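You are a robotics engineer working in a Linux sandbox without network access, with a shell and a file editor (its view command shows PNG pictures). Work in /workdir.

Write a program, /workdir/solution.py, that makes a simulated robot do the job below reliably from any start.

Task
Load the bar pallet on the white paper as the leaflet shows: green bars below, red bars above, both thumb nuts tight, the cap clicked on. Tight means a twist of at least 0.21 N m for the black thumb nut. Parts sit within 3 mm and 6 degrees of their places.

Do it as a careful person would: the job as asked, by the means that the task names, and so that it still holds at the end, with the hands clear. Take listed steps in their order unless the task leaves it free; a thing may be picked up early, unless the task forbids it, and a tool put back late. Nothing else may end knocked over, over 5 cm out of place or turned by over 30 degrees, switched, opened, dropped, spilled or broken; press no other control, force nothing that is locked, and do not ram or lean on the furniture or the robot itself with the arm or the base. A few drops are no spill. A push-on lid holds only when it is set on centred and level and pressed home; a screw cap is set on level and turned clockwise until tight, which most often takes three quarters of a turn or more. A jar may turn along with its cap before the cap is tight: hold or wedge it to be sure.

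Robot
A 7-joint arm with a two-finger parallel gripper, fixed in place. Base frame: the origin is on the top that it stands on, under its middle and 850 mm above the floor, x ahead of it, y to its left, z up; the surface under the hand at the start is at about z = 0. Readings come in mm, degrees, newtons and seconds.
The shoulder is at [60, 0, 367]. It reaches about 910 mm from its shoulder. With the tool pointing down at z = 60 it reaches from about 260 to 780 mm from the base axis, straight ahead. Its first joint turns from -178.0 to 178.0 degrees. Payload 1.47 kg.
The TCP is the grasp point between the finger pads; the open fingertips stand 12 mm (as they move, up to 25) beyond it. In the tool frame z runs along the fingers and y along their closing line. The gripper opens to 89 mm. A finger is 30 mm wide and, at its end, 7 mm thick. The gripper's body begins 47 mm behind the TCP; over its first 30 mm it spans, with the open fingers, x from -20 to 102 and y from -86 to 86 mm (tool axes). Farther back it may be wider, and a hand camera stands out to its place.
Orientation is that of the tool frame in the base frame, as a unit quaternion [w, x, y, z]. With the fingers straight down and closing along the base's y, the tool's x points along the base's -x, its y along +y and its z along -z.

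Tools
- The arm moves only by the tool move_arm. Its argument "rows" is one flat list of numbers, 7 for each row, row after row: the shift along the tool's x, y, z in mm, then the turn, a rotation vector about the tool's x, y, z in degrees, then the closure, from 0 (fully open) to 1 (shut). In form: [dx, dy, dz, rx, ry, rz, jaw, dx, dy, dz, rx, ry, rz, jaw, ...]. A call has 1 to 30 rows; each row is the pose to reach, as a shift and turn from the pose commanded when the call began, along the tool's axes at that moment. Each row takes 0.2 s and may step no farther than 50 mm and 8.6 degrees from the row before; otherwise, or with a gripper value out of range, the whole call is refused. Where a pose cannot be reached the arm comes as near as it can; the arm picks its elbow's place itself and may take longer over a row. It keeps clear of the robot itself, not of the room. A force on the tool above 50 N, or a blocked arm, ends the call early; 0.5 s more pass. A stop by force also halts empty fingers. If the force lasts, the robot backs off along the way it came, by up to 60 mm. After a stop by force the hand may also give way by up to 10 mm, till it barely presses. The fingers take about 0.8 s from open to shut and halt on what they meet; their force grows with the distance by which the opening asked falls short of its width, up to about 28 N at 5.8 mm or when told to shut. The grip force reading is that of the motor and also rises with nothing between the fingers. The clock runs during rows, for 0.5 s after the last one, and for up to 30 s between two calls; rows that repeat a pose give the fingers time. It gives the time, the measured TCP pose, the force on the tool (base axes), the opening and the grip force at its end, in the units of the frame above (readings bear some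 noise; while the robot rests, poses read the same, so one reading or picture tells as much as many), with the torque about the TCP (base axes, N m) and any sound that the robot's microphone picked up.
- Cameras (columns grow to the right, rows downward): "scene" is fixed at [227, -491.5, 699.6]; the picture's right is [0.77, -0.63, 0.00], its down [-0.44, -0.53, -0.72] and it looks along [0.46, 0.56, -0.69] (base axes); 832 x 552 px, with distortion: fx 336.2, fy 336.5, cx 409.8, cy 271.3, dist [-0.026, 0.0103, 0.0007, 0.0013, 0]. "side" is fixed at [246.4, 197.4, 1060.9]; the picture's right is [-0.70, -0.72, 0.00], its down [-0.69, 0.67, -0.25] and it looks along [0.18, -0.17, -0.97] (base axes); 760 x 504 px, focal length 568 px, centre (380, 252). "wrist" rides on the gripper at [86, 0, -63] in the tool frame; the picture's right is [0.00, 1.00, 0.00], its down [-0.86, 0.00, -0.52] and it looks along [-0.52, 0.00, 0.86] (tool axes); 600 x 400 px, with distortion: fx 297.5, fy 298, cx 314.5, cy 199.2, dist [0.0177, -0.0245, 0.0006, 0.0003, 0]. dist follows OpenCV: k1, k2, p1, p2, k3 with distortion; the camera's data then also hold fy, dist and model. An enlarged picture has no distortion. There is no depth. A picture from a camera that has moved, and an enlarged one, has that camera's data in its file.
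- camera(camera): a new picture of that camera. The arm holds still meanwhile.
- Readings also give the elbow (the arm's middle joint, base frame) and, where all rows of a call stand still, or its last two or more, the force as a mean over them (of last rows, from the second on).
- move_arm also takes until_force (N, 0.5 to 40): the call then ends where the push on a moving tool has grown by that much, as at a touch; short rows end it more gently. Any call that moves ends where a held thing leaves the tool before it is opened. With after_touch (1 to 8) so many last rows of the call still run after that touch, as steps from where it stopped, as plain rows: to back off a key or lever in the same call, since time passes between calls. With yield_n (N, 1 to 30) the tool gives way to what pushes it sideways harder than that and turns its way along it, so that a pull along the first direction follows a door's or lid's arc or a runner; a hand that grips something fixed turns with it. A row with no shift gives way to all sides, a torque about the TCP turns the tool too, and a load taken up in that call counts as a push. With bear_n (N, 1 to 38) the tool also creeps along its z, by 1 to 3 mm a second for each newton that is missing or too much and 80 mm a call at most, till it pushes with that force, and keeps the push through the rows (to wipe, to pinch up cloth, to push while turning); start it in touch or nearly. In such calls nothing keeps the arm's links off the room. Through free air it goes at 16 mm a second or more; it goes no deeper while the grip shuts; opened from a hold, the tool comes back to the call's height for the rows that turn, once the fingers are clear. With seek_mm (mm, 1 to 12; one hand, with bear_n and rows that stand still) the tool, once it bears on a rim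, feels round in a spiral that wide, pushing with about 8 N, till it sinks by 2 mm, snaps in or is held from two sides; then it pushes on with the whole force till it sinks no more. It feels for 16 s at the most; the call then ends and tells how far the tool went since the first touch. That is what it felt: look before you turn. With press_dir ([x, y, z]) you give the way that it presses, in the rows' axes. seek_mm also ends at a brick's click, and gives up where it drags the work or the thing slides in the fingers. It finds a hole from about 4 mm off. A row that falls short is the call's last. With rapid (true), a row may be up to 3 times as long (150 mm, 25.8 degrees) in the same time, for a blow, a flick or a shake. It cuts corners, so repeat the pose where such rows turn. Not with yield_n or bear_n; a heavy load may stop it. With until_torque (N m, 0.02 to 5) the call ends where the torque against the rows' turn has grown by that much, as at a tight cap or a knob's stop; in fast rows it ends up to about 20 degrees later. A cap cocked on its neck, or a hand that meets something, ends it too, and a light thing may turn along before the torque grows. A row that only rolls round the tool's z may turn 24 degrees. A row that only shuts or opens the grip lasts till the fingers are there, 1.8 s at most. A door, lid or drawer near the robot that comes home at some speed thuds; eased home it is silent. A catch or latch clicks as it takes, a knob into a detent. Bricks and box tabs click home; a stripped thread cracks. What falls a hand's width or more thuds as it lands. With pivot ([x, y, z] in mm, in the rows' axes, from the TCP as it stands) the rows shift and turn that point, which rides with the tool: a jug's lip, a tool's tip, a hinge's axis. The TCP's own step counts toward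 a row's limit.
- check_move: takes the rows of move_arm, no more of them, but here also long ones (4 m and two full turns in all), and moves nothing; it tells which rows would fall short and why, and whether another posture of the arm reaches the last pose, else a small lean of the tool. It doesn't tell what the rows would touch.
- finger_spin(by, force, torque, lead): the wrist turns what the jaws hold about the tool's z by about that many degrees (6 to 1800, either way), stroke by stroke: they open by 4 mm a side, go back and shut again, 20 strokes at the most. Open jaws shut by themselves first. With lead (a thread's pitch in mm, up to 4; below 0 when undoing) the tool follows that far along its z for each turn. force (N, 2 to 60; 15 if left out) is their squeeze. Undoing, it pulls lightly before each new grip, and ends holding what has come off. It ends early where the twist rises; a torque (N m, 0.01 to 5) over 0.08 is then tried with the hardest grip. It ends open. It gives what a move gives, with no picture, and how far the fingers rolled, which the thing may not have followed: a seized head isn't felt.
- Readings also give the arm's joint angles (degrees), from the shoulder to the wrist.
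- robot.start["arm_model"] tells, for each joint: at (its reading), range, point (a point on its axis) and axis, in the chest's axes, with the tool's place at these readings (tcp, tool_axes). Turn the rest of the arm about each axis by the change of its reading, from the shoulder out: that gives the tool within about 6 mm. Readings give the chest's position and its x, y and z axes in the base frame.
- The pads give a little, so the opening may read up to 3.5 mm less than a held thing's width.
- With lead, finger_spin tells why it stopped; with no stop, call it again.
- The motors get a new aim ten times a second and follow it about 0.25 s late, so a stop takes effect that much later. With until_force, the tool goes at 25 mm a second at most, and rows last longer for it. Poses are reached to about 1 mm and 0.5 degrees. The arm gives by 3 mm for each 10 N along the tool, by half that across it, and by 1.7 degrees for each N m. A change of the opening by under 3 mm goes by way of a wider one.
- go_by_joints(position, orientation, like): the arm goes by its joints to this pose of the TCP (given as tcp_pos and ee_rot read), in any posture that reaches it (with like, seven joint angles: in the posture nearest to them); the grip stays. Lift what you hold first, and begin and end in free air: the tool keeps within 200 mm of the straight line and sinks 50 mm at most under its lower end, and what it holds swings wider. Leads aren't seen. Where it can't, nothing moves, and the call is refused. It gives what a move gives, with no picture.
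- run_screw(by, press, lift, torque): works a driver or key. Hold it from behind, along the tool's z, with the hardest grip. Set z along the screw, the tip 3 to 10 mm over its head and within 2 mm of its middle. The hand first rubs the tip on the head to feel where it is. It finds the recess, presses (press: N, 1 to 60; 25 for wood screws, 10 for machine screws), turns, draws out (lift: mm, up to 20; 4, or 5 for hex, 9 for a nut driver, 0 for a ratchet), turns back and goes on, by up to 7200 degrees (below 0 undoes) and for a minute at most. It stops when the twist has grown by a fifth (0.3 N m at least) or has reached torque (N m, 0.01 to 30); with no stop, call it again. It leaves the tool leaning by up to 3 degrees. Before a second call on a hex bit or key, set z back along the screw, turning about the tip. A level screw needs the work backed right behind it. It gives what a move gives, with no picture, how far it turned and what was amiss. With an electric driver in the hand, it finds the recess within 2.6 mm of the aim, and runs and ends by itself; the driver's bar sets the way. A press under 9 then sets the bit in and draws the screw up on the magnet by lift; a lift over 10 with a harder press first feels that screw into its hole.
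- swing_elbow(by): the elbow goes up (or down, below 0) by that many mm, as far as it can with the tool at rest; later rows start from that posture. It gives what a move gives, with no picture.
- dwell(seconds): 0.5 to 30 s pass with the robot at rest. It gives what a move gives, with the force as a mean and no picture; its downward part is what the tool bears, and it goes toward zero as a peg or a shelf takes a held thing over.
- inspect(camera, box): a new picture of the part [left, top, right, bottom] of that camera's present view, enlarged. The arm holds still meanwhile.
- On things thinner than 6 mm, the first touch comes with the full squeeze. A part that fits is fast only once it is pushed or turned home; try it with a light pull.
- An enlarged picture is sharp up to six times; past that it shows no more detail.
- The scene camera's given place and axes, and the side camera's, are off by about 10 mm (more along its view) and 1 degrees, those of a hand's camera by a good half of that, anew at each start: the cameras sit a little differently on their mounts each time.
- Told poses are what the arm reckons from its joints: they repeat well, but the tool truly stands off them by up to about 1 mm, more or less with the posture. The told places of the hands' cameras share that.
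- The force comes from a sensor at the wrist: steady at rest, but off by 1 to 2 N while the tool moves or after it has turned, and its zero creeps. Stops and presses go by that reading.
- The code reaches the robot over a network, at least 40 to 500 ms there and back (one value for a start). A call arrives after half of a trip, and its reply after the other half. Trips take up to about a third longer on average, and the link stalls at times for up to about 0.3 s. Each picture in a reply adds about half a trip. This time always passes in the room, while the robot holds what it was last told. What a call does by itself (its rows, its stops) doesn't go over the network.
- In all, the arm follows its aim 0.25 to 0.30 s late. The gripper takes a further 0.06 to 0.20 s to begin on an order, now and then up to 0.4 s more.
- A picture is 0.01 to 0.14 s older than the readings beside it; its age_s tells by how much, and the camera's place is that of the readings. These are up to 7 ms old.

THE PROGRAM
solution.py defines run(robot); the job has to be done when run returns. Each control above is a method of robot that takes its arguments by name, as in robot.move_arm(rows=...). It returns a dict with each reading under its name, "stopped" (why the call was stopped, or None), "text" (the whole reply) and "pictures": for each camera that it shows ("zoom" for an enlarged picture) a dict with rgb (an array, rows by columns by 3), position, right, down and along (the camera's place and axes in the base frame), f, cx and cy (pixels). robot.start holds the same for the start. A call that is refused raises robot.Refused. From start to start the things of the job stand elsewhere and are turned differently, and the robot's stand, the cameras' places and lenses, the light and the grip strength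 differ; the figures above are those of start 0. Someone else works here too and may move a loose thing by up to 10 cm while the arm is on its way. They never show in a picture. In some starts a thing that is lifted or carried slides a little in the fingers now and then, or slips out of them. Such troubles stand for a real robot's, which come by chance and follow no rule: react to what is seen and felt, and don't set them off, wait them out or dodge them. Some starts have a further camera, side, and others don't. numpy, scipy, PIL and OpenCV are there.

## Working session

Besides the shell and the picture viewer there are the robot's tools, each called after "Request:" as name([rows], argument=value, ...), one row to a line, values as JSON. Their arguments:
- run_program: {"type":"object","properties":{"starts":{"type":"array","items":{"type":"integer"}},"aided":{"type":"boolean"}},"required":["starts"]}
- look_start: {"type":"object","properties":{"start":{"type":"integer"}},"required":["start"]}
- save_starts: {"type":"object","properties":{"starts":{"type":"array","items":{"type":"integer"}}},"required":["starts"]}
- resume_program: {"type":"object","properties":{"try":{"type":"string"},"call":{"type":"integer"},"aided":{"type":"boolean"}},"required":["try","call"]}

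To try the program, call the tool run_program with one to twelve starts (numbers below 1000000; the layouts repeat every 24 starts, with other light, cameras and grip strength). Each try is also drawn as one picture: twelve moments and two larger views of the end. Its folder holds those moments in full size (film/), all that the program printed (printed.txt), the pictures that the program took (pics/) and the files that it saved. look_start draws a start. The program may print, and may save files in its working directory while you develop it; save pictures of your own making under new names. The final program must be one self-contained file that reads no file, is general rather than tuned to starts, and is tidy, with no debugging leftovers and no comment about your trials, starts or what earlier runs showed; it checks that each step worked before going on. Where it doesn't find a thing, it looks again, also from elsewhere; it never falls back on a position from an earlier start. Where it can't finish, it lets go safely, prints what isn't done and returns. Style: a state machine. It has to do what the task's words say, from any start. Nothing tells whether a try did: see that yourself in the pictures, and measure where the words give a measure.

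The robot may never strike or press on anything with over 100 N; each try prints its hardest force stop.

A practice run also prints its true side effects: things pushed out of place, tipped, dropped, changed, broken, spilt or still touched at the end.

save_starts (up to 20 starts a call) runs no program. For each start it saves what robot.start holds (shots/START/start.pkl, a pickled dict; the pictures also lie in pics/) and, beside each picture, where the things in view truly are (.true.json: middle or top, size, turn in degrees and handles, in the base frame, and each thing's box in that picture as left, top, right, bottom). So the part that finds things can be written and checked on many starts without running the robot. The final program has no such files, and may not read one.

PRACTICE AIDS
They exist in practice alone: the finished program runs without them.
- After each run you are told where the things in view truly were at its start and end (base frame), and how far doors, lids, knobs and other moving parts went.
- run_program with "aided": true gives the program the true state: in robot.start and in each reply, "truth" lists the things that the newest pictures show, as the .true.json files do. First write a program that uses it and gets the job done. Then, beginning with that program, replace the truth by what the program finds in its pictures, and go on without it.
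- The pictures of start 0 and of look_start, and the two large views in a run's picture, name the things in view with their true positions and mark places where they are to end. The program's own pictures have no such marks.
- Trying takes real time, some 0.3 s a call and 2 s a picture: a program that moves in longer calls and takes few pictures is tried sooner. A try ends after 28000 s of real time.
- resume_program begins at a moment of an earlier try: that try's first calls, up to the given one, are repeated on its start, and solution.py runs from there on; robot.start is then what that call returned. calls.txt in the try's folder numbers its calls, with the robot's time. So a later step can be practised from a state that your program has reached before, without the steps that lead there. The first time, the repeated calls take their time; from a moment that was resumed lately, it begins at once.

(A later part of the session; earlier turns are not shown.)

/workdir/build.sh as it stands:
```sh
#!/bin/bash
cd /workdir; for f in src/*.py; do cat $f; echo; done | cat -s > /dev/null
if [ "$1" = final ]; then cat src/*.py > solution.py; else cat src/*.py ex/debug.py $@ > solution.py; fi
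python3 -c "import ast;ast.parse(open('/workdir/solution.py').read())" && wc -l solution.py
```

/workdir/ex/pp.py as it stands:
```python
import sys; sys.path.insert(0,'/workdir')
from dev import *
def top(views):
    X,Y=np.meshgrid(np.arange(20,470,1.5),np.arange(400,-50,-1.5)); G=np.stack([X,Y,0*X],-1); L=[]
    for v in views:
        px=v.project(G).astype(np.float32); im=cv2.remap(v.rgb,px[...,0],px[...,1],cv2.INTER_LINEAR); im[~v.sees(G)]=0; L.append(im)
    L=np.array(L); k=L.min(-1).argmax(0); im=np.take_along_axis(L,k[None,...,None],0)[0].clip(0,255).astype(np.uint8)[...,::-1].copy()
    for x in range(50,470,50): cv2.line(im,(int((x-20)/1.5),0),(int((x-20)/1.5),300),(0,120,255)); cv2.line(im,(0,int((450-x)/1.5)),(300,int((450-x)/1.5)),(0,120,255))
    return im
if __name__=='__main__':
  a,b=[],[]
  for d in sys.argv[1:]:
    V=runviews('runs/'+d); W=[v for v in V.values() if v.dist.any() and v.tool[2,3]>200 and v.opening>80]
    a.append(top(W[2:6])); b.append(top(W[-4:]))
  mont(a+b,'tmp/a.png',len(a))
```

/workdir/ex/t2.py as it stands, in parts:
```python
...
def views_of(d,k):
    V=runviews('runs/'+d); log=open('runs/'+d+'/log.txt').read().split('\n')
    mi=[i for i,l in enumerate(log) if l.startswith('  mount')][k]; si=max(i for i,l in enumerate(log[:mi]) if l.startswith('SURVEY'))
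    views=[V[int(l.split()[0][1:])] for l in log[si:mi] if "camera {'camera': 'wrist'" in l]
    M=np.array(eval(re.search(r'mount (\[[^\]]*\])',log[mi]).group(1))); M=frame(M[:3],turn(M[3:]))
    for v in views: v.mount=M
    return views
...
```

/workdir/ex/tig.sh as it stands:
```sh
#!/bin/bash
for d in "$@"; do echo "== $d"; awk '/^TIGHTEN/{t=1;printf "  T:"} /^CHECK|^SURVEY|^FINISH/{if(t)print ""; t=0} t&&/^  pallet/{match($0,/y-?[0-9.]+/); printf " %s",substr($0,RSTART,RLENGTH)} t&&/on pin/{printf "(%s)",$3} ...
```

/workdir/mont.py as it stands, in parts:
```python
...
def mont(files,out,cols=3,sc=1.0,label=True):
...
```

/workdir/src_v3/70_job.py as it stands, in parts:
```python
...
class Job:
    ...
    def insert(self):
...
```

```bash
cd /workdir && ./build.sh && cat > ex/pp2.py <<'E'
import sys; sys.path.insert(0,'/workdir'); sys.path.insert(0,'/workdir/ex')
from pp import *
from t2 import views_of
a,b=[],[]
for d in sys.argv[1:]:
    n=open('runs/'+d+'/log.txt').read().count('\n  mount')
    a.append(top(views_of(d,0)[2:])); b.append(top(views_of(d,min(n-1,2))[2:]))
mont(a+b,'tmp/a.png',len(a))
E
python3 ex/pp2.py 020_start{6,12,16,21}; ex/tig.sh runs/020_start{4,13,18,14} | cut -c1-200
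```

```text
2122 solution.py
== runs/020_start4
  T: y90.3(9.2) [0.2:1180/7] y90.1(4.1) [0.2:1002/8T] [0.37:1/2T] y83.5(0.3)
  T: y83.4(8.8) [0.2:1170/7] y83.4(4.1) [0.2:992/8T] [0.37:0/2T] y82.4(0.4)
== runs/020_start13
  T: y90.2(8.6) [0.2:1180/7] y90.2(3.9) [0.2:951/7T] [0.37:1/2T] y88.9(-0.0)
  T: y88.0(8.9) [0.2:1170/7] y87.9(4.1) [0.2:994/8T] [0.37:1/2T] y80.5(-0.1)
== runs/020_start18
  T: y89.2(9.2) [0.2:1140/7] y89.2(4.7) [0.2:858/7T] [0.37:12/1] [0.35:12/1] [0.32:12/1] y88.9(0.8) [0.2:125/3T] [0.37:12/2] [0.35:12/1] [0.32:1/2T] y88.8(0.0)
  T: y89.1(9.0) [0.2:710/8] y89.2(6.0) [0.2:970/6] y89.2(2.1) [0.2:474/7T] [0.37:12/2] [0.35:12/1] [0.32:1/2T] y87.5(0.4)
== runs/020_start14
  T: y43.2(9.1) [0.2:1140/7] y43.2(4.2) [0.2:1039/8T] [0.37:1/2T] y43.3(-0.2)
  T: y43.3(9.2) [0.2:1060/7] y43.3(4.5) [0.2:1060/7] y43.2(0.0) [0.2:47/2T] [0.37:1/2T] y43.6(0.1)
```

View /workdir/tmp/a.png

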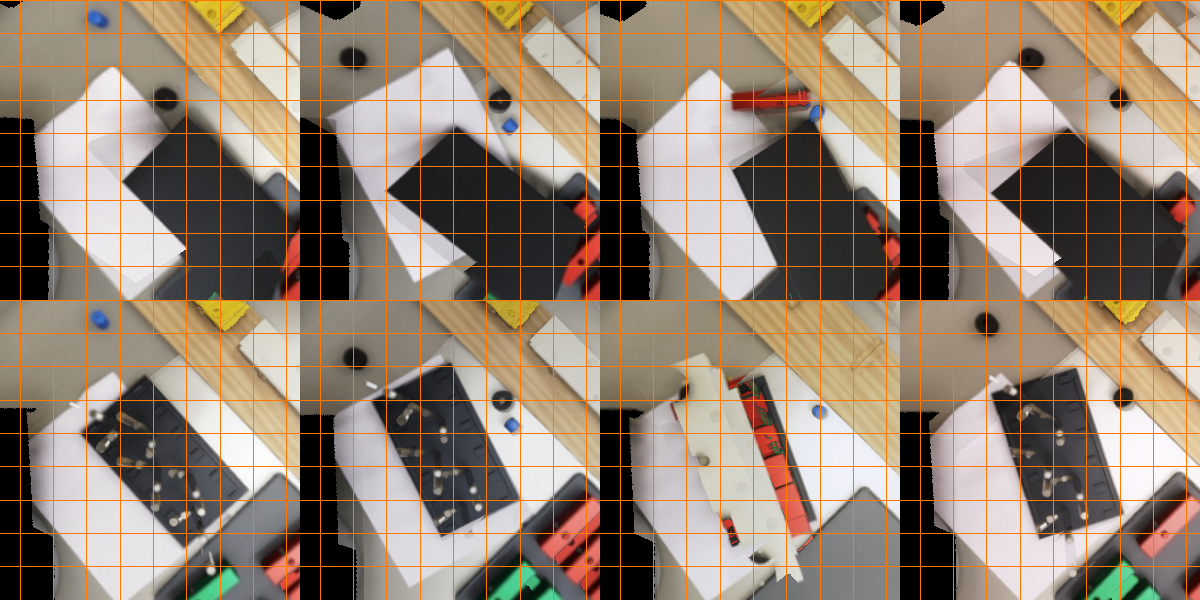

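```bash
cd /workdir && cat src/50_arm.py; ex/tig.sh runs/020_start{6,12,16,21,23,11,1} | cut -c1-200
```

```text
# ---------------------------------------------------------------- the arm

class Chain:
    """The arm's kinematics, from the model that the robot tells."""

    def __init__(self, start):
        model, chest = start["arm_model"], np.array(start["chest position"], float)
        self.zero = np.array(model["at"], float)
        self.limits = np.array(model["range"], float) + (4, -4)
        self.limits[3] = (26, 178)
        self.points = np.array(model["point"], float) + chest
        self.axes = unit(np.array(model["axis"], float))
        self.tool = frame(model["tcp"] + chest, Rotation.from_matrix(np.array(model["tool_axes"]).T).as_matrix())
        self.shoulder = self.points[0]

    def forward(self, joints):
        """Tool pose, and a point on each joint's axis with that axis."""
        rotation, shift, points, axes = np.eye(3), np.zeros(3), [], []
        for point, axis, angle in zip(self.points, self.axes, joints - self.zero):
            points.append(rotation @ point + shift)
            axes.append(rotation @ axis)
            rotation = rotation @ turn(axis * angle)
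            shift = points[-1] - rotation @ point
        return frame(shift, rotation) @ self.tool, np.array(points), np.array(axes)

    def solve(self, goal, like, weights=(0.05, 0.05, 1, 0.05, 0.3, 0.05, 0.02)):
        """Joint angles for a tool pose, in a posture near `like`; None if there are none."""
        joints = np.clip(like, *self.limits.T)
        for count in range(45):
            pose, points, axes = self.forward(joints)
            miss = np.r_[(goal[:3, 3] - pose[:3, 3]) / 300, np.radians(turn_of(goal[:3, :3] @ pose[:3, :3].T))]
            if count > 12 and np.linalg.norm(miss) < 3e-4:
                return joints
            slopes = np.vstack([np.cross(axes, pose[:3, 3] - points).T / 300, axes.T])
            pull = np.square(weights) * (3e-3 if count < 12 else 0.0)
            stiff = pull + (2e-3 if count < 12 else 2e-4)
            for _ in range(3):
                step = np.degrees(np.linalg.solve(slopes.T @ slopes + np.diag(stiff),
                                                  slopes.T @ miss + pull * np.radians(like - joints)))
                stuck = ((joints <= self.limits[:, 0]) & (step < -1e-3)) | ((joints >= self.limits[:, 1]) & (step > 1e-3))
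                if not stuck.any():
                    break
                stiff = stiff + 1e4 * stuck
            joints = np.clip(joints + step * min(1, 25 / max(np.abs(step).max(), 1e-9)), *self.limits.T)
        return None

    def radius(self, point):
        return gap(point, self.shoulder)

    def bearing(self, point):
        return np.degrees(np.arctan2(*(point - self.shoulder)[1::-1]))

    def within(self, point, near, far):
        """The nearest point in a ring round the base."""
        ring = self.shoulder + np.clip(self.radius(point), near, far) * heading(self.bearing(point))
        return np.array([ring[0], ring[1], point[2]])

    def posture(self, goal):
        """Joint angles for a tool pose with the elbow up and near the line to the hand, or None."""
        wrist = goal[:3, 3] - 270 * goal[:3, 2]
        radius = self.radius(wrist)
        lean, bend = (np.interp(radius, (200, 700), ends) for ends in ((5, 55), (155, 60)))
        for swing in (0, 25) if 190 < radius < 240 else (0,):
            like = np.array([self.bearing(wrist), lean, swing, bend, swing, 35, 0])
            like[6] = wrap(yaw_of(self.forward(like)[0]) - yaw_of(goal))
            joints = self.solve(goal, like)
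            if joints is not None:
                points = self.forward(joints)[1] - self.shoulder
                swung = abs(points[3] @ unit(np.cross(points[4], UP)))
                if swung < 150 and np.hypot(*points[4, :2]) > 138 and abs(joints[4]) < 80:
                    return joints
        return None

    def legs(self, start, end, depth=3):
        """Postures to pass through so that the tool keeps near the straight line, but off the base."""
        a, b = self.forward(start)[0], self.forward(end)[0]
        least = min(self.radius(a), self.radius(b), 330)

        def on_line(share):
            return self.within(a[:3, 3] + share * (b[:3, 3] - a[:3, 3]), least, np.inf)

        strays = False
        for share in (0.25, 0.5, 0.75):
            pose = self.forward(start + share * (end - start))[0]
            off = pose[:3, 3] - on_line(share)
            lean = np.linalg.norm(pose[:3, 2] - (a[:3, 2] + share * (b[:3, 2] - a[:3, 2])))
            strays |= np.linalg.norm(off) > 45 or off[2] < -10 or lean > 0.17
        if depth and strays:
            like = (start + end) / 2
            pose = self.forward(like)[0]
            level = turn(np.degrees(np.cross(pose[:3, 2], unit(a[:3, 2] + b[:3, 2])))) @ pose[:3, :3]
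            middle = self.solve(frame(on_line(0.5), level), like, np.ones(7))
            if middle is not None:
                return self.legs(start, middle, depth - 1) + self.legs(middle, end, depth - 1)
        return [end]


class Arm:
    """The robot's calls, in base-frame poses. `aim` is the pose that it was last told."""

    def __init__(self, robot):
        self.robot, self.reading = robot, robot.start
        self.chain = Chain(robot.start)
        self.aim = self.pose
        self.closure = 0.0
        self.mount = np.eye(4)
        self.heard = ""

    @property
    def pose(self):
        w, x, y, z = self.reading["ee_rot"]
        return frame(self.reading["tcp_pos"], Rotation.from_quat([x, y, z, w]).as_matrix())

    @property
    def joints(self):
        return np.array(self.reading["joint angles"], float)

    @property
    def opening(self):
        return self.reading["opening"]

    @property
    def force(self):
        return np.array(self.reading["force"], float)

    def call(self, name, **arguments):
        self.reading = getattr(self.robot, name)(**arguments)
        self.heard += " " + str(self.reading.get("heard", ""))
        return self.reading["stopped"]

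    def rows(self, goal, step=35.0, swing=7.0):
        change = inverse(self.aim) @ goal
        whole = np.r_[change[:3, 3], turn_of(change)]
        count = int(max(1, np.ceil(np.linalg.norm(whole[:3]) / step), np.ceil(np.linalg.norm(whole[3:]) / swing)))
        return [[*(whole * k / count), self.closure] for k in range(1, count + 1)]

    def move(self, goal, step=35.0, swing=7.0, **guard):
        """Move straight to a pose; returns whether the move ran to its end."""
        while True:
            rows = self.rows(goal, step, swing)
            begin, last = self.aim, np.array(rows[:30][-1])
            stopped = self.call("move_arm", rows=[float(v) for row in rows[:30] for v in row], **guard)
            self.aim = begin @ frame(last[:3], turn(last[3:6]))
            if stopped and "row's line" in stopped:
                way = self.aim[:3, 3] - begin[:3, 3]
                share = np.clip((self.pose[:3, 3] - begin[:3, 3]) @ way / max(way @ way, 1e-6), 0, 1)
                self.aim = begin @ frame(share * last[:3], turn(share * last[3:6]))
            elif stopped or np.linalg.norm(self.aim[:3, 3] - self.pose[:3, 3]) > 6:
                self.aim = self.pose
                return False
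            if stopped or len(rows) <= 30:
                return not stopped

    def shift(self, by, **how):
        return self.move(shifted(self.aim, by), **how)

    def unwind(self, angle):
        """Roll the hand till the last joint stands at an angle."""
        part = (angle - self.joints[6]) / 2
        for _ in range(2):
            self.move(self.aim @ flat(0, 0, 0, part), swing=20)

    def can_move(self, goal):
        reply = self.robot.check_move(rows=[float(v) for row in self.rows(goal, 45.0, 8.0)[:30] for v in row])
        return "fall short" not in reply["text"] or str(reply.get("would fall short")).startswith("no")

    def travel(self, goal, joints):
        """Go by the joints through free air; returns whether the arm got there."""
        legs = self.chain.legs(self.joints, joints)
        for leg in legs:
            pose = goal if leg is legs[-1] else self.chain.forward(leg)[0]
            x, y, z, w = Rotation.from_matrix(pose[:3, :3]).as_quat()
            try:
                stopped = self.call("go_by_joints", position=pose[:3, 3].tolist(), orientation=[w, x, y, z],
                                    like=leg.tolist())
            except self.robot.Refused:
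                if leg is legs[-1]:
                    return False
                continue
            self.aim = self.pose if stopped else pose
            if stopped:
                return False
        return True

    def follow(self, poses):
        """Pass through poses, one row for each; returns whether the move ran to its end."""
        changes = [inverse(self.aim) @ pose for pose in poses]
        stopped = self.call("move_arm", rows=[float(v) for change in changes
                                              for v in (*change[:3, 3], *turn_of(change), self.closure)])
        arrived = not stopped and np.linalg.norm(poses[-1][:3, 3] - self.pose[:3, 3]) < 10
        self.aim = poses[-1] if arrived else self.pose
        return arrived

    def wiggle(self, first, last):
        """Press down lightly and feel round in a spiral between two radii, so that a hole finds its pin."""
        spiral = [radius * heading(45 * k) - depth * UP
                  for k, (radius, depth) in enumerate(np.linspace((first, 1.0), (last, 2.4), 28))]
        self.follow([shifted(self.aim, shift) for shift in spiral + [-2.4 * UP] * 2])

    def spin(self, degrees, torque, lead=0):
        """Turn what stands between the fingers clockwise; returns whether the twist rose to the torque."""
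        stopped = self.call("finger_spin", by=int(degrees), torque=torque,
                            **({"force": 9, "lead": lead} if lead else {}))
        self.aim = self.pose
        return "torque asked for" in (stopped or "")

    def set_opening(self, opening):
        """The opening that the fingers take during the next move."""
        self.closure = float(np.clip(1 - opening / FULL_OPENING, 0, 1))

    def grip(self, opening):
        self.set_opening(opening)
        self.call("move_arm", rows=[0, 0, 0, 0, 0, 0, self.closure])

    def look(self, box=None):
        """A picture of the hand camera, or an enlarged part of it."""
        if box is None:
            self.call("dwell", seconds=0.5)
            picture = self.robot.camera(camera="wrist")["pictures"]["wrist"]
        else:
            picture = self.robot.inspect(camera="wrist", box=[int(v) for v in box])["pictures"]["zoom"]
        return View(picture, self.mount, self.pose, self.opening)

    def zoom(self, view, point, size):
        """Enlarge so many millimetres round a point of the view just taken."""
        half = np.clip(size * view.scale(point) / 2, 34, view.height / 2) * np.array([view.width / view.height, 1])
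        middle = np.clip(view.project(point), half, (view.width, view.height) - half)
        return self.look(np.r_[middle - half, middle + half].round())

    def fixed_views(self):
        names = [name for name in self.robot.start["pictures"] if name != "wrist"]
        return [View(self.robot.camera(camera=name)["pictures"][name]) for name in names]

== runs/020_start6
  T: y131.7(9.2) [0.2:1150/7] y131.6(4.3) [0.2:1022/8T] [0.37:0/2T] y131.7(0.3)
  T: y131.7(9.6) [0.2:1150/7] y131.5(4.8) [0.2:1022/8T] [0.37:1/2T] y130.1(0.8)
== runs/020_start12
  T: y118.1(9.4) [0.2:1160/7] y118.1(4.5) [0.2:1013/8T] [0.37:1/2T] y115.8(1.4)
  T: y115.9(9.3) [0.2:1130/7] y115.8(4.4) [0.2:1039/8T] [0.37:0/2T] y115.8(0.7)
== runs/020_start16
  T: y120.8(8.6) [0.2:1160/7] y121.3(3.7) [0.2:996/8T] [0.37:1/2T] y113.2(-0.4)
  T: y113.1(9.4) [0.2:970/6?] y114.6(5.1) [0.2:1150/7] y113.8(0.0) [0.2:82/2T] [0.37:1/2T] y110.0(0.2)
== runs/020_start21
  T: y108.0(8.5) [0.2:1140/7] y107.9(3.7) [0.2:1028/8T] [0.37:1/2T] y107.8(-0.5)
  T: y107.8(9.2) [0.2:1050/7] y107.2(5.1) [0.2:1050/7] y106.9(0.5) [0.2:84/3T] [0.37:0/2T] y107.9(-0.1)
== runs/020_start23
  T: y91.6(9.3) [0.2:1180/7] y91.5(4.1) [0.2:950/7T] [0.37:1/2T] y91.7(-0.3)
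  T: y91.2(8.8) [0.2:1170/7] y91.2(4.3) [0.2:994/8T] [0.37:1/2T] y90.8(0.4)
== runs/020_start11
  T: y43.9(8.8) [0.2:1140/7] y43.6(4.3) [0.2:1025/8T] [0.37:1/2T] y36.5(-0.3)
  T: y36.4(9.2) [0.2:1170/7] y36.3(3.6) [0.2:992/8T] [0.37:0/2T] y37.2(-0.4)
== runs/020_start1
  T: y88.7(9.2) [0.2:1140/7] y88.7(4.7) [0.2:1028/8T] [0.37:12/1] [0.35:1/2T] y87.9(-0.1)
  T: y88.1(9.6) [0.2:1120/7] y88.2(5.1) [0.2:1034/8T] [0.37:12/1] [0.35:1/2T] y88.6(0.4)
```

Request:
run_program(starts=[48,49,50,51,52,53,54,55,56,57,58,59])

```text
start 48: the program ran to its end; ended at 998 s after 505 calls; force stops 0; side effects: none; picture: runs/021_start48/film.png
truly, at the start (base frame, mm): green anodised bar middle [335.0, 33.0, 17.0], turned -134.0 degrees; green anodised bar middle [300.0, -3.0, 17.0], turned -136.0 degrees; green anodised bar middle [264.0, -38.0, 17.0], turned -135.0 degrees; green anodised bar middle [229.0, -73.0, 17.0], turned -137.0 degrees; green anodised bar middle [189.0, -238.0, 13.0], turned 17.0 degrees; red anodised bar middle [429.0, -61.0, 17.0], turned -136.0 degrees; red anodised bar middle [393.0, -96.0, 17.0], turned -134.0 degrees; red anodised bar middle [482.0, -226.0, 13.0], turned -136.0 degrees; red anodised bar middle [395.0, -303.0, 13.0], turned 75.0 degrees; red anodised bar middle [287.0, -202.0, 17.0], turned -136.0 degrees; yellow divider middle [802.0, 71.0, 22.0], turned -135.0 degrees; white strap middle [625.0, -105.0, 20.0], turned -135.0 degrees; black thumb nut middle [581.0, 54.0, 8.0], turned 131.0 degrees; black thumb nut middle [663.0, 161.0, 8.0], turned -75.0 degrees; blue cap middle [502.0, -27.0, 9.0], turned -151.0 degrees; strap board middle [694.0, 3.0, 8.0], turned -135.0 degrees
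truly, at the end (base frame, mm): green anodised bar middle [445.0, 136.0, 25.0], turned 45.0 degrees; green anodised bar middle [474.0, 165.0, 25.0], turned -134.0 degrees; green anodised bar middle [417.0, 107.0, 25.0], turned -134.0 degrees; green anodised bar middle [531.0, 224.0, 25.0], turned -134.0 degrees; green anodised bar middle [502.0, 195.0, 25.0], turned 47.0 degrees; red anodised bar middle [445.0, 136.0, 58.0], turned 47.0 degrees; red anodised bar middle [503.0, 194.0, 58.0], turned 47.0 degrees; red anodised bar middle [474.0, 165.0, 58.0], turned -136.0 degrees; red anodised bar middle [416.0, 106.0, 58.0], turned -136.0 degrees; red anodised bar middle [531.0, 224.0, 58.0], turned -134.0 degrees; yellow divider middle [474.0, 165.0, 43.0], turned -135.0 degrees; white strap middle [474.0, 165.0, 74.0], turned -134.0 degrees; black thumb nut middle [407.0, 116.0, 86.0], turned 116.0 degrees; black thumb nut middle [521.0, 233.0, 86.0], turned 114.0 degrees; blue cap middle [464.0, 175.0, 88.0], turned -164.0 degrees; bar pallet middle [474.0, 165.0, 46.0], turned -134.0 degrees
Done: the pallet is loaded, both nuts are tight and the cap has clicked on.

start 49: the program ran to its end; ended at 1113 s after 552 calls; force stops 0; side effects: none; picture: runs/021_start49/film.png
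truly, at the start (base frame, mm): green anodised bar middle [354.0, -189.0, 17.0], turned 99.0 degrees; green anodised bar middle [214.0, -40.0, 17.0], turned -91.0 degrees; green anodised bar middle [214.0, -90.0, 17.0], turned -90.0 degrees; green anodised bar middle [214.0, -140.0, 17.0], turned -92.0 degrees; green anodised bar middle [214.0, -190.0, 17.0], turned -89.0 degrees; red anodised bar middle [370.0, 168.0, 13.0], turned 34.0 degrees; red anodised bar middle [346.0, -40.0, 17.0], turned -89.0 degrees; red anodised bar middle [561.0, -92.0, 13.0], turned 33.0 degrees; red anodised bar middle [505.0, -263.0, 13.0], turned -130.0 degrees; red anodised bar middle [219.0, -309.0, 13.0], turned 104.0 degrees; yellow divider middle [528.0, 352.0, 22.0], turned -91.0 degrees; white strap middle [525.0, 102.0, 20.0], turned -91.0 degrees; black thumb nut middle [458.0, 259.0, 16.0], turned -94.0 degrees; black thumb nut middle [345.0, 364.0, 8.0], turned -178.0 degrees; blue cap middle [456.0, 39.0, 17.0], turned 71.0 degrees; strap board middle [498.0, 227.0, 8.0], turned -91.0 degrees
truly, at the end (base frame, mm): green anodised bar middle [266.0, 256.0, 25.0], turned 88.0 degrees; green anodised bar middle [259.0, 133.0, 25.0], turned -93.0 degrees; green anodised bar middle [268.0, 297.0, 25.0], turned -93.0 degrees; green anodised bar middle [262.0, 175.0, 25.0], turned 87.0 degrees; green anodised bar middle [264.0, 215.0, 25.0], turned -92.0 degrees; red anodised bar middle [262.0, 175.0, 58.0], turned 86.0 degrees; red anodised bar middle [260.0, 133.0, 58.0], turned -92.0 degrees; red anodised bar middle [266.0, 256.0, 58.0], turned 89.0 degrees; red anodised bar middle [268.0, 297.0, 58.0], turned -93.0 degrees; red anodised bar middle [263.0, 215.0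, 58.0], turned -95.0 degrees; yellow divider middle [264.0, 215.0, 43.0], turned -93.0 degrees; white strap middle [264.0, 215.0, 74.0], turned -93.0 degrees; black thumb nut middle [246.0, 134.0, 86.0], turned 169.0 degrees; black thumb nut middle [254.0, 298.0, 86.0], turned 29.0 degrees; blue cap middle [250.0, 216.0, 88.0], turned 67.0 degrees; bar pallet middle [264.0, 215.0, 46.0], turned -93.0 degrees
Done: the pallet is loaded, both nuts are tight and the cap has clicked on.

start 50: the program ran to its end; ended at 1070 s after 483 calls; force stops 0; side effects: none; picture: runs/021_start50/film.png
truly, at the start (base frame, mm): green anodised bar middle [214.0, 160.0, 17.0], turned -89.0 degrees; green anodised bar middle [352.0, 243.0, 13.0], turned 101.0 degrees; green anodised bar middle [214.0, 60.0, 17.0], turned -90.0 degrees; green anodised bar middle [214.0, 10.0, 17.0], turned -92.0 degrees; green anodised bar middle [214.0, -40.0, 17.0], turned -89.0 degrees; red anodised bar middle [346.0, 537.0, 13.0], turned -180.0 degrees; red anodised bar middle [312.0, 130.0, 17.0], turned 15.0 degrees; red anodised bar middle [508.0, 37.0, 13.0], turned 2.0 degrees; red anodised bar middle [346.0, 10.0, 17.0], turned -88.0 degrees; red anodised bar middle [394.0, -130.0, 13.0], turned -69.0 degrees; yellow divider middle [521.0, 495.0, 22.0], turned -91.0 degrees; white strap middle [517.0, 245.0, 20.0], turned -91.0 degrees; black thumb nut middle [368.0, 353.0, 8.0], turned -34.0 degrees; black thumb nut middle [448.0, 74.0, 8.0], turned -60.0 degrees; blue cap middle [452.0, 497.0, 17.0], turned 20.0 degrees; bar pallet middle [218.0, 352.0, 46.0], turned -90.0 degrees
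truly, at the end (base frame, mm): green anodised bar middle [216.0, 350.0, 25.0], turned -93.0 degrees; green anodised bar middle [215.0, 309.0, 25.0], turned 86.0 degrees; green anodised bar middle [219.0, 391.0, 25.0], turned 89.0 degrees; green anodised bar middle [213.0, 268.0, 25.0], turned -92.0 degrees; green anodised bar middle [220.0, 431.0, 25.0], turned -92.0 degrees; red anodised bar middle [217.0, 350.0, 58.0], turned -94.0 degrees; red anodised bar middle [219.0, 391.0, 58.0], turned 88.0 degrees; red anodised bar middle [216.0, 309.0, 58.0], turned 89.0 degrees; red anodised bar middle [220.0, 432.0, 58.0], turned -91.0 degrees; red anodised bar middle [213.0, 268.0, 58.0], turned -93.0 degrees; yellow divider middle [217.0, 350.0, 43.0], turned -93.0 degrees; white strap middle [218.0, 350.0, 74.0], turned -92.0 degrees; black thumb nut middle [200.0, 268.0, 86.0], turned 113.0 degrees; black thumb nut middle [207.0, 432.0, 86.0], turned 57.0 degrees; blue cap middle [203.0, 350.0, 88.0], turned 44.0 degrees; bar pallet middle [217.0, 350.0, 46.0], turned -92.0 degrees
Done: the pallet is loaded, both nuts are tight and the cap has clicked on.

start 51: the program ran to its end; ended at 1262 s after 660 calls; force stops 1, the hardest at 52 N; side effects: none; picture: runs/021_start51/film.png
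truly, at the start (base frame, mm): green anodised bar middle [214.0, 60.0, 17.0], turned -89.0 degrees; green anodised bar middle [214.0, 10.0, 17.0], turned -91.0 degrees; green anodised bar middle [214.0, -40.0, 17.0], turned -90.0 degrees; green anodised bar middle [223.0, -156.0, 17.0], turned -88.0 degrees; green anodised bar middle [272.0, -244.0, 13.0], turned -56.0 degrees; red anodised bar middle [429.0, -40.0, 13.0], turned 179.0 degrees; red anodised bar middle [347.0, 240.0, 13.0], turned 137.0 degrees; red anodised bar middle [346.0, -40.0, 17.0], turned -90.0 degrees; red anodised bar middle [346.0, -90.0, 17.0], turned -88.0 degrees; red anodised bar middle [346.0, -140.0, 17.0], turned -91.0 degrees; yellow divider middle [513.0, 415.0, 22.0], turned -90.0 degrees; white strap middle [513.0, 165.0, 20.0], turned -90.0 degrees; black thumb nut middle [436.0, 196.0, 16.0], turned 78.0 degrees; black thumb nut middle [251.0, 469.0, 8.0], turned -145.0 degrees; blue cap middle [404.0, 49.0, 16.0], turned -99.0 degrees; bar tray middle [280.0, -40.0, 5.0], turned -90.0 degrees
truly, at the end (base frame, mm): green anodised bar middle [221.0, 334.0, 25.0], turned -91.0 degrees; green anodised bar middle [218.0, 211.0, 25.0], turned 88.0 degrees; green anodised bar middle [217.0, 170.0, 25.0], turned -91.0 degrees; green anodised bar middle [219.0, 252.0, 25.0], turned -91.0 degrees; green anodised bar middle [221.0, 293.0, 25.0], turned 89.0 degrees; red anodised bar middle [217.0, 170.0, 58.0], turned -91.0 degrees; red anodised bar middle [218.0, 211.0, 58.0], turned 87.0 degrees; red anodised bar middle [222.0, 334.0, 57.0], turned -91.0 degrees; red anodised bar middle [219.0, 252.0, 58.0], turned -91.0 degrees; red anodised bar middle [221.0, 293.0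, 58.0], turned 90.0 degrees; yellow divider middle [219.0, 252.0, 43.0], turned -91.0 degrees; white strap middle [219.0, 253.0, 74.0], turned -91.0 degrees; black thumb nut middle [207.0, 334.0, 86.0], turned 76.0 degrees; black thumb nut middle [203.0, 170.0, 86.0], turned -87.0 degrees; blue cap middle [205.0, 252.0, 88.0], turned -41.0 degrees; bar pallet middle [219.0, 252.0, 46.0], turned -91.0 degrees
truly, parts that move: feeder ram slides from 0 (shut) to 124 (open) mm: 0 at the start, 0 to 0 on the way, 0 at the end
Done: the pallet is loaded, both nuts are tight and the cap has clicked on.

start 52: the program ran to its end; ended at 971 s after 486 calls; force stops 0; side effects: none; picture: runs/021_start52/film.png
truly, at the start (base frame, mm): green anodised bar middle [214.0, 260.0, 17.0], turned -89.0 degrees; green anodised bar middle [262.0, 56.0, 17.0], turned -94.0 degrees; green anodised bar middle [214.0, 160.0, 17.0], turned -90.0 degrees; green anodised bar middle [462.0, 130.0, 13.0], turned -163.0 degrees; green anodised bar middle [338.0, 114.0, 17.0], turned -90.0 degrees; red anodised bar middle [346.0, 260.0, 17.0], turned -91.0 degrees; red anodised bar middle [537.0, 159.0, 13.0], turned 1.0 degrees; red anodised bar middle [341.0, 185.0, 17.0], turned -54.0 degrees; red anodised bar middle [221.0, -34.0, 13.0], turned -179.0 degrees; red anodised bar middle [440.0, -42.0, 13.0], turned 124.0 degrees; yellow divider middle [513.0, 615.0, 22.0], turned -90.0 degrees; white strap middle [513.0, 365.0, 20.0], turned -90.0 degrees; black thumb nut middle [374.0, 428.0, 8.0], turned -121.0 degrees; black thumb nut middle [403.0, 580.0, 8.0], turned -131.0 degrees; blue cap middle [347.0, 602.0, 9.0], turned -20.0 degrees;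 bar tray middle [280.0, 160.0, 5.0], turned -90.0 degrees
truly, at the end (base frame, mm): green anodised bar middle [222.0, 451.0, 25.0], turned -92.0 degrees; green anodised bar middle [220.0, 369.0, 25.0], turned -91.0 degrees; green anodised bar middle [223.0, 533.0, 25.0], turned -91.0 degrees; green anodised bar middle [221.0, 410.0, 25.0], turned 88.0 degrees; green anodised bar middle [222.0, 492.0, 25.0], turned 90.0 degrees; red anodised bar middle [222.0, 410.0, 58.0], turned 91.0 degrees; red anodised bar middle [223.0, 492.0, 58.0], turned 91.0 degrees; red anodised bar middle [222.0, 451.0, 58.0], turned -90.0 degrees; red anodised bar middle [224.0, 533.0, 58.0], turned -91.0 degrees; red anodised bar middle [220.0, 369.0, 58.0], turned -91.0 degrees; yellow divider middle [223.0, 451.0, 43.0], turned -91.0 degrees; white strap middle [222.0, 451.0, 74.0], turned -91.0 degrees; black thumb nut middle [207.0, 369.0, 86.0], turned -153.0 degrees; black thumb nut middle [210.0, 533.0, 86.0], turned -73.0 degrees; blue cap middle [208.0, 451.0, 88.0], turned 97.0 degrees; bar pallet middle [222.0, 451.0, 46.0], turned -91.0 degrees
Done: the pallet is loaded, both nuts are tight and the cap has clicked on.

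start 53: the program ran to its end; ended at 1054 s after 533 calls; force stops 0; side effects: none; picture: runs/021_start53/film.png
truly, at the start (base frame, mm): green anodised bar middle [326.0, 32.0, 17.0], turned -136.0 degrees; green anodised bar middle [290.0, -2.0, 17.0], turned -138.0 degrees; green anodised bar middle [112.0, -179.0, 13.0], turned 69.0 degrees; green anodised bar middle [217.0, -70.0, 17.0], turned -139.0 degrees; green anodised bar middle [181.0, -105.0, 17.0], turned -136.0 degrees; red anodised bar middle [417.0, -64.0, 17.0], turned -138.0 degrees; red anodised bar middle [355.0, -319.0, 13.0], turned 152.0 degrees; red anodised bar middle [326.0, -149.0, 17.0], turned 80.0 degrees; red anodised bar middle [262.0, -197.0, 17.0], turned 33.0 degrees; red anodised bar middle [553.0, -301.0, 13.0], turned -129.0 degrees; yellow divider middle [797.0, 69.0, 22.0], turned -134.0 degrees; white strap middle [622.0, -109.0, 20.0], turned -134.0 degrees; black thumb nut middle [536.0, 85.0, 8.0], turned -44.0 degrees; black thumb nut middle [605.0, 51.0, 8.0], turned -41.0 degrees; blue cap middle [463.0, -270.0, 9.0], turned 34.0 degrees; bar pallet middle [474.0, 166.0, 46.0], turned -135.0 degrees
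truly, at the end (base frame, mm): green anodised bar middle [447.0, 137.0, 25.0], turned 41.0 degrees; green anodised bar middle [478.0, 163.0, 25.0], turned -141.0 degrees; green anodised bar middle [509.0, 190.0, 25.0], turned 42.0 degrees; green anodised bar middle [416.0, 109.0, 25.0], turned -139.0 degrees; green anodised bar middle [540.0, 217.0, 25.0], turned -139.0 degrees; red anodised bar middle [415.0, 109.0, 58.0], turned -140.0 degrees; red anodised bar middle [447.0, 136.0, 58.0], turned 41.0 degrees; red anodised bar middle [510.0, 189.0, 58.0], turned 42.0 degrees; red anodised bar middle [541.0, 216.0, 58.0], turned -140.0 degrees; red anodised bar middle [479.0, 163.0, 58.0], turned -139.0 degrees; yellow divider middle [478.0, 163.0, 43.0], turned -140.0 degrees; white strap middle [478.0, 163.0, 74.0], turned -139.0 degrees; black thumb nut middle [407.0, 120.0, 86.0], turned 84.0 degrees; black thumb nut middle [532.0, 227.0, 86.0], turned 148.0 degrees; blue cap middle [469.0, 174.0, 88.0], turned 104.0 degrees; bar pallet middle [478.0, 163.0, 46.0], turned -139.0 degrees
Done: the pallet is loaded, both nuts are tight and the cap has clicked on.

start 54: the program ran to its end; ended at 1107 s after 590 calls; force stops 0; side effects: none; picture: runs/021_start54/film.png
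truly, at the start (base frame, mm): green anodised bar middle [325.0, -23.0, 17.0], turned -51.0 degrees; green anodised bar middle [431.0, -306.0, 13.0], turned -67.0 degrees; green anodised bar middle [392.0, -89.0, 17.0], turned -45.0 degrees; green anodised bar middle [427.0, -124.0, 17.0], turned -47.0 degrees; green anodised bar middle [588.0, -166.0, 13.0], turned -146.0 degrees; red anodised bar middle [597.0, 96.0, 13.0], turned 75.0 degrees; red anodised bar middle [450.0, 39.0, 17.0], turned -45.0 degrees; red anodised bar middle [485.0, 4.0, 17.0], turned -45.0 degrees; red anodised bar middle [716.0, -8.0, 13.0], turned -42.0 degrees; red anodised bar middle [556.0, -66.0, 17.0], turned -46.0 degrees; yellow divider middle [301.0, 441.0, 22.0], turned -47.0 degrees; white strap middle [472.0, 259.0, 20.0], turned -47.0 degrees; black thumb nut middle [334.0, 181.0, 9.0], turned -74.0 degrees; black thumb nut middle [275.0, 253.0, 8.0], turned -24.0 degrees; blue cap middle [174.0, 370.0, 9.0], turned -117.0 degrees; bar tray middle [438.0, -42.0, 5.0], turned -45.0 degrees
truly, at the end (base frame, mm): green anodised bar middle [215.0, 234.0, 25.0], turned -53.0 degrees; green anodised bar middle [264.0, 168.0, 25.0], turned -53.0 degrees; green anodised bar middle [240.0, 200.0, 25.0], turned 128.0 degrees; green anodised bar middle [289.0, 135.0, 25.0], turned 126.0 degrees; green anodised bar middle [313.0, 103.0, 25.0], turned -53.0 degrees; red anodised bar middle [215.0, 233.0, 58.0], turned -53.0 degrees; red anodised bar middle [289.0, 136.0, 58.0], turned 125.0 degrees; red anodised bar middle [240.0, 201.0, 58.0], turned 129.0 degrees; red anodised bar middle [313.0, 103.0, 58.0], turned -52.0 degrees; red anodised bar middle [265.0, 169.0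, 58.0], turned -53.0 degrees; yellow divider middle [265.0, 169.0, 43.0], turned -53.0 degrees; white strap middle [265.0, 168.0, 74.0], turned -53.0 degrees; black thumb nut middle [303.0, 94.0, 86.0], turned -51.0 degrees; black thumb nut middle [204.0, 225.0, 86.0], turned -148.0 degrees; blue cap middle [253.0, 160.0, 88.0], turned -170.0 degrees; bar pallet middle [265.0, 168.0, 46.0], turned -53.0 degrees
Done: the pallet is loaded, both nuts are tight and the cap has clicked on.

start 55: the program ran to its end; ended at 1305 s after 649 calls; force stops 0; side effects: none; picture: runs/021_start55/film.png
truly, at the start (base frame, mm): green anodised bar middle [214.0, 160.0, 17.0], turned -89.0 degrees; green anodised bar middle [214.0, 110.0, 17.0], turned -91.0 degrees; green anodised bar middle [176.0, -130.0, 13.0], turned 89.0 degrees; green anodised bar middle [214.0, 10.0, 17.0], turned -92.0 degrees; green anodised bar middle [204.0, -47.0, 17.0], turned -95.0 degrees; red anodised bar middle [364.0, 113.0, 17.0], turned 27.0 degrees; red anodised bar middle [590.0, 39.0, 13.0], turned 63.0 degrees; red anodised bar middle [368.0, 286.0, 13.0], turned -151.0 degrees; red anodised bar middle [389.0, -8.0, 17.0], turned -6.0 degrees; red anodised bar middle [493.0, -94.0, 13.0], turned 88.0 degrees; yellow divider middle [517.0, 514.0, 22.0], turned -90.0 degrees; white strap middle [517.0, 264.0, 20.0], turned -90.0 degrees; black thumb nut middle [360.0, 382.0, 8.0], turned -112.0 degrees; black thumb nut middle [430.0, 396.0, 16.0], turned -176.0 degrees; blue cap middle [452.0, 190.0, 17.0], turned -3.0 degrees; bar pallet middle [218.0, 352.0, 46.0], turned -90.0 degrees
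truly, at the end (base frame, mm): green anodised bar middle [217.0, 354.0, 25.0], turned -93.0 degrees; green anodised bar middle [223.0, 436.0, 25.0], turned -94.0 degrees; green anodised bar middle [220.0, 395.0, 25.0], turned 87.0 degrees; green anodised bar middle [215.0, 314.0, 25.0], turned 86.0 degrees; green anodised bar middle [212.0, 273.0, 25.0], turned -94.0 degrees; red anodised bar middle [218.0, 354.0, 58.0], turned -94.0 degrees; red anodised bar middle [223.0, 436.0, 58.0], turned -94.0 degrees; red anodised bar middle [215.0, 313.0, 58.0], turned 87.0 degrees; red anodised bar middle [211.0, 272.0, 58.0], turned -94.0 degrees; red anodised bar middle [220.0, 395.0, 58.0], turned 87.0 degrees; yellow divider middle [218.0, 355.0, 43.0], turned -94.0 degrees; white strap middle [217.0, 355.0, 74.0], turned -94.0 degrees; black thumb nut middle [198.0, 273.0, 86.0], turned 2.0 degrees; black thumb nut middle [209.0, 437.0, 86.0], turned -2.0 degrees; blue cap middle [480.0, -89.0, 9.0], turned -7.0 degrees; network lead middle [420.0, -274.0, 37.0]
truly, parts that move: feeder ram slides from 0 (shut) to 124 (open) mm: 0 at the start, 0 to 0 on the way, 0 at the end
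Not done. Still to put on: 1 x cap

start 56: the program ran to its end; ended at 777 s after 526 calls; force stops 0; side effects: none; picture: runs/021_start56/film.png
truly, at the start (base frame, mm): green anodised bar middle [327.0, -23.0, 17.0], turned -53.0 degrees; green anodised bar middle [356.0, -54.0, 17.0], turned -46.0 degrees; green anodised bar middle [383.0, -283.0, 13.0], turned 176.0 degrees; green anodised bar middle [427.0, -124.0, 17.0], turned -47.0 degrees; green anodised bar middle [491.0, -136.0, 17.0], turned -45.0 degrees; red anodised bar middle [414.0, 75.0, 16.0], turned -46.0 degrees; red anodised bar middle [411.0, 212.0, 21.0], turned -56.0 degrees; red anodised bar middle [485.0, 4.0, 17.0], turned -45.0 degrees; red anodised bar middle [520.0, -31.0, 17.0], turned -43.0 degrees; red anodised bar middle [613.0, -147.0, 13.0], turned -78.0 degrees; yellow divider middle [282.0, 444.0, 22.0], turned -45.0 degrees; white strap middle [498.0, 306.0, 12.0], turned -45.0 degrees; black thumb nut middle [432.0, 185.0, 16.0], turned -152.0 degrees; black thumb nut middle [616.0, 109.0, 8.0], turned -5.0 degrees; blue cap middle [118.0, 312.0, 9.0], turned -45.0 degrees; bar pallet middle [322.0, 115.0, 53.0], turned -55.0 degrees
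truly, at the end (base frame, mm): green anodised bar middle [285.0, 118.0, 25.0], turned 129.0 degrees; green anodised bar middle [206.0, 211.0, 25.0], turned -50.0 degrees; green anodised bar middle [232.0, 180.0, 25.0], turned 131.0 degrees; green anodised bar middle [259.0, 149.0, 25.0], turned -50.0 degrees; green anodised bar middle [312.0, 86.0, 25.0], turned -50.0 degrees; red anodised bar middle [232.0, 181.0, 58.0], turned 128.0 degrees; red anodised bar middle [259.0, 149.0, 58.0], turned -50.0 degrees; red anodised bar middle [286.0, 118.0, 58.0], turned 132.0 degrees; red anodised bar middle [313.0, 86.0, 58.0], turned -50.0 degrees; red anodised bar middle [206.0, 211.0, 58.0], turned -50.0 degrees; yellow divider middle [259.0, 149.0, 43.0], turned -50.0 degrees; white strap middle [498.0, 306.0, 12.0], turned -45.0 degrees; black thumb nut middle [432.0, 185.0, 16.0], turned -152.0 degrees; black thumb nut middle [616.0, 109.0, 8.0], turned -5.0 degrees; blue cap middle [118.0, 312.0, 9.0], turned -45.0 degrees; bar pallet middle [259.0, 149.0, 46.0], turned -50.0 degrees
truly, parts that move: feeder ram slides from 0 (shut) to 124 (open) mm: 0 at the start, 0 to 0 on the way, 0 at the end
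Not done. Still to put on: 1 x strap, 2 x nut, 1 x cap

start 57: the program ran to its end; ended at 880 s after 428 calls; force stops 0; side effects: none; picture: runs/021_start57/film.png
truly, at the start (base frame, mm): green anodised bar middle [260.0, -214.0, 17.0], turned -179.0 degrees; green anodised bar middle [-56.0, -209.0, 13.0], turned 16.0 degrees; green anodised bar middle [160.0, -214.0, 17.0], turned -180.0 degrees; green anodised bar middle [110.0, -214.0, 17.0], turned 178.0 degrees; green anodised bar middle [-30.0, -469.0, 13.0], turned -124.0 degrees; red anodised bar middle [260.0, -346.0, 17.0], turned 179.0 degrees; red anodised bar middle [71.0, -501.0, 13.0], turned -164.0 degrees; red anodised bar middle [197.0, -489.0, 13.0], turned -21.0 degrees; red anodised bar middle [110.0, -346.0, 17.0], turned -178.0 degrees; red anodised bar middle [60.0, -346.0, 17.0], turned 179.0 degrees; yellow divider middle [615.0, -513.0, 22.0], turned -180.0 degrees; white strap middle [365.0, -513.0, 20.0], turned -180.0 degrees; black thumb nut middle [445.0, -372.0, 8.0], turned 138.0 degrees; black thumb nut middle [502.0, -350.0, 8.0], turned 82.0 degrees; blue cap middle [341.0, -357.0, 9.0], turned -35.0 degrees; bar tray middle [160.0, -280.0, 5.0], turned -180.0 degrees
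truly, at the end (base frame, mm): green anodised bar middle [450.0, -216.0, 25.0], turned 176.0 degrees; green anodised bar middle [491.0, -218.0, 25.0], turned -2.0 degrees; green anodised bar middle [368.0, -212.0, 25.0], turned 178.0 degrees; green anodised bar middle [531.0, -220.0, 25.0], turned 178.0 degrees; green anodised bar middle [409.0, -214.0, 25.0], turned -3.0 degrees; red anodised bar middle [409.0, -215.0, 58.0], turned -1.0 degrees; red anodised bar middle [532.0, -220.0, 57.0], turned 179.0 degrees; red anodised bar middle [491.0, -219.0, 57.0], turned -3.0 degrees; red anodised bar middle [368.0, -212.0, 58.0], turned 177.0 degrees; red anodised bar middle [450.0, -216.0, 58.0], turned 175.0 degrees; yellow divider middle [450.0, -217.0, 43.0], turned 177.0 degrees; white strap middle [450.0, -217.0, 74.0], turned 177.0 degrees; black thumb nut middle [532.0, -206.0, 86.0], turned -137.0 degrees; black thumb nut middle [369.0, -198.0, 86.0], turned 78.0 degrees; blue cap middle [451.0, -202.0, 88.0], turned -102.0 degrees; bar pallet middle [450.0, -216.0, 46.0], turned 177.0 degrees
Done: the pallet is loaded, both nuts are tight and the cap has clicked on.

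start 58: the program ran to its end; ended at 314 s after 789 calls; force stops 0; side effects: none; picture: runs/021_start58/film.png
truly, at the start (base frame, mm): green anodised bar middle [260.0, -214.0, 17.0], turned -179.0 degrees; green anodised bar middle [210.0, -214.0, 17.0], turned 179.0 degrees; green anodised bar middle [160.0, -214.0, 17.0], turned 180.0 degrees; green anodised bar middle [110.0, -214.0, 17.0], turned 178.0 degrees; green anodised bar middle [-33.0, -344.0, 13.0], turned -58.0 degrees; red anodised bar middle [571.0, -367.0, 13.0], turned 122.0 degrees; red anodised bar middle [109.0, -429.0, 13.0], turned -90.0 degrees; red anodised bar middle [160.0, -346.0, 17.0], turned 180.0 degrees; red anodised bar middle [110.0, -346.0, 17.0], turned -178.0 degrees; red anodised bar middle [203.0, -498.0, 13.0], turned 174.0 degrees; yellow divider middle [615.0, -513.0, 22.0], turned 180.0 degrees; white strap middle [365.0, -513.0, 20.0], turned 180.0 degrees; black thumb nut middle [418.0, -370.0, 8.0], turned 102.0 degrees; black thumb nut middle [273.0, -398.0, 12.0], turned 70.0 degrees; blue cap middle [294.0, -446.0, 17.0], turned -114.0 degrees; bar tray middle [160.0, -280.0, 5.0], turned -180.0 degrees
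truly, at the end (base frame, mm): green anodised bar middle [410.0, -217.0, 25.0], turned 1.0 degrees; green anodised bar middle [451.0, -217.0, 25.0], turned 179.0 degrees; green anodised bar middle [160.0, -212.0, 17.0], turned -180.0 degrees; green anodised bar middle [110.0, -214.0, 17.0], turned 178.0 degrees; green anodised bar middle [492.0, -218.0, 25.0], turned 0.0 degrees; red anodised bar middle [571.0, -367.0, 13.0], turned 122.0 degrees; red anodised bar middle [109.0, -429.0, 13.0], turned -90.0 degrees; red anodised bar middle [160.0, -346.0, 17.0], turned 180.0 degrees; red anodised bar middle [110.0, -346.0, 17.0], turned -178.0 degrees; red anodised bar middle [203.0, -498.0, 13.0], turned 174.0 degrees; yellow divider middle [615.0, -513.0, 22.0], turned 180.0 degrees; white strap middle [365.0, -513.0, 20.0], turned 180.0 degrees; black thumb nut middle [418.0, -370.0, 8.0], turned 102.0 degrees; black thumb nut middle [273.0, -398.0, 12.0], turned 70.0 degrees; blue cap middle [294.0, -446.0, 17.0], turned -114.0 degrees; bar tray middle [160.0, -280.0, 5.0], turned -180.0 degrees
Not done. Still to put on: 2 x green, 1 x divider, 5 x red, 1 x strap, 2 x nut, 1 x cap

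start 59: the program ran to its end; ended at 1000 s after 471 calls; force stops 0; side effects: none; picture: runs/021_start59/film.png
truly, at the start (base frame, mm): green anodised bar middle [334.0, 44.0, 17.0], turned -133.0 degrees; green anodised bar middle [300.0, 8.0, 17.0], turned -135.0 degrees; green anodised bar middle [265.0, -28.0, 17.0], turned -134.0 degrees; green anodised bar middle [230.0, -64.0, 17.0], turned -136.0 degrees; green anodised bar middle [177.0, -227.0, 13.0], turned -179.0 degrees; red anodised bar middle [429.0, -48.0, 17.0], turned -135.0 degrees; red anodised bar middle [395.0, -84.0, 17.0], turned -133.0 degrees; red anodised bar middle [455.0, -253.0, 13.0], turned -74.0 degrees; red anodised bar middle [325.0, -156.0, 17.0], turned -132.0 degrees; red anodised bar middle [291.0, -192.0, 17.0], turned -135.0 degrees; yellow divider middle [798.0, 64.0, 22.0], turned -135.0 degrees; white strap middle [621.0, -112.0, 20.0], turned -135.0 degrees; black thumb nut middle [583.0, 61.0, 8.0], turned 173.0 degrees; black thumb nut middle [640.0, 142.0, 8.0], turned 22.0 degrees; blue cap middle [519.0, -12.0, 9.0], turned 102.0 degrees; bar tray middle [312.0, -74.0, 5.0], turned -134.0 degrees
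truly, at the end (base frame, mm): green anodised bar middle [442.0, 137.0, 25.0], turned 44.0 degrees; green anodised bar middle [500.0, 195.0, 25.0], turned 46.0 degrees; green anodised bar middle [529.0, 223.0, 25.0], turned -135.0 degrees; green anodised bar middle [413.0, 108.0, 25.0], turned -135.0 degrees; green anodised bar middle [471.0, 166.0, 25.0], turned -136.0 degrees; red anodised bar middle [442.0, 136.0, 58.0], turned 47.0 degrees; red anodised bar middle [500.0, 194.0, 58.0], turned 47.0 degrees; red anodised bar middle [413.0, 108.0, 58.0], turned -134.0 degrees; red anodised bar middle [471.0, 165.0, 58.0], turned -135.0 degrees; red anodised bar middle [529.0, 224.0, 58.0], turned -135.0 degrees; yellow divider middle [470.0, 166.0, 43.0], turned -135.0 degrees; white strap middle [471.0, 166.0, 74.0], turned -135.0 degrees; black thumb nut middle [403.0, 117.0, 86.0], turned -173.0 degrees; black thumb nut middle [519.0, 233.0, 86.0], turned -52.0 degrees; blue cap middle [461.0, 175.0, 88.0], turned 20.0 degrees; bar pallet middle [471.0, 166.0, 46.0], turned -135.0 degrees
Done: the pallet is loaded, both nuts are tight and the cap has clicked on.
```

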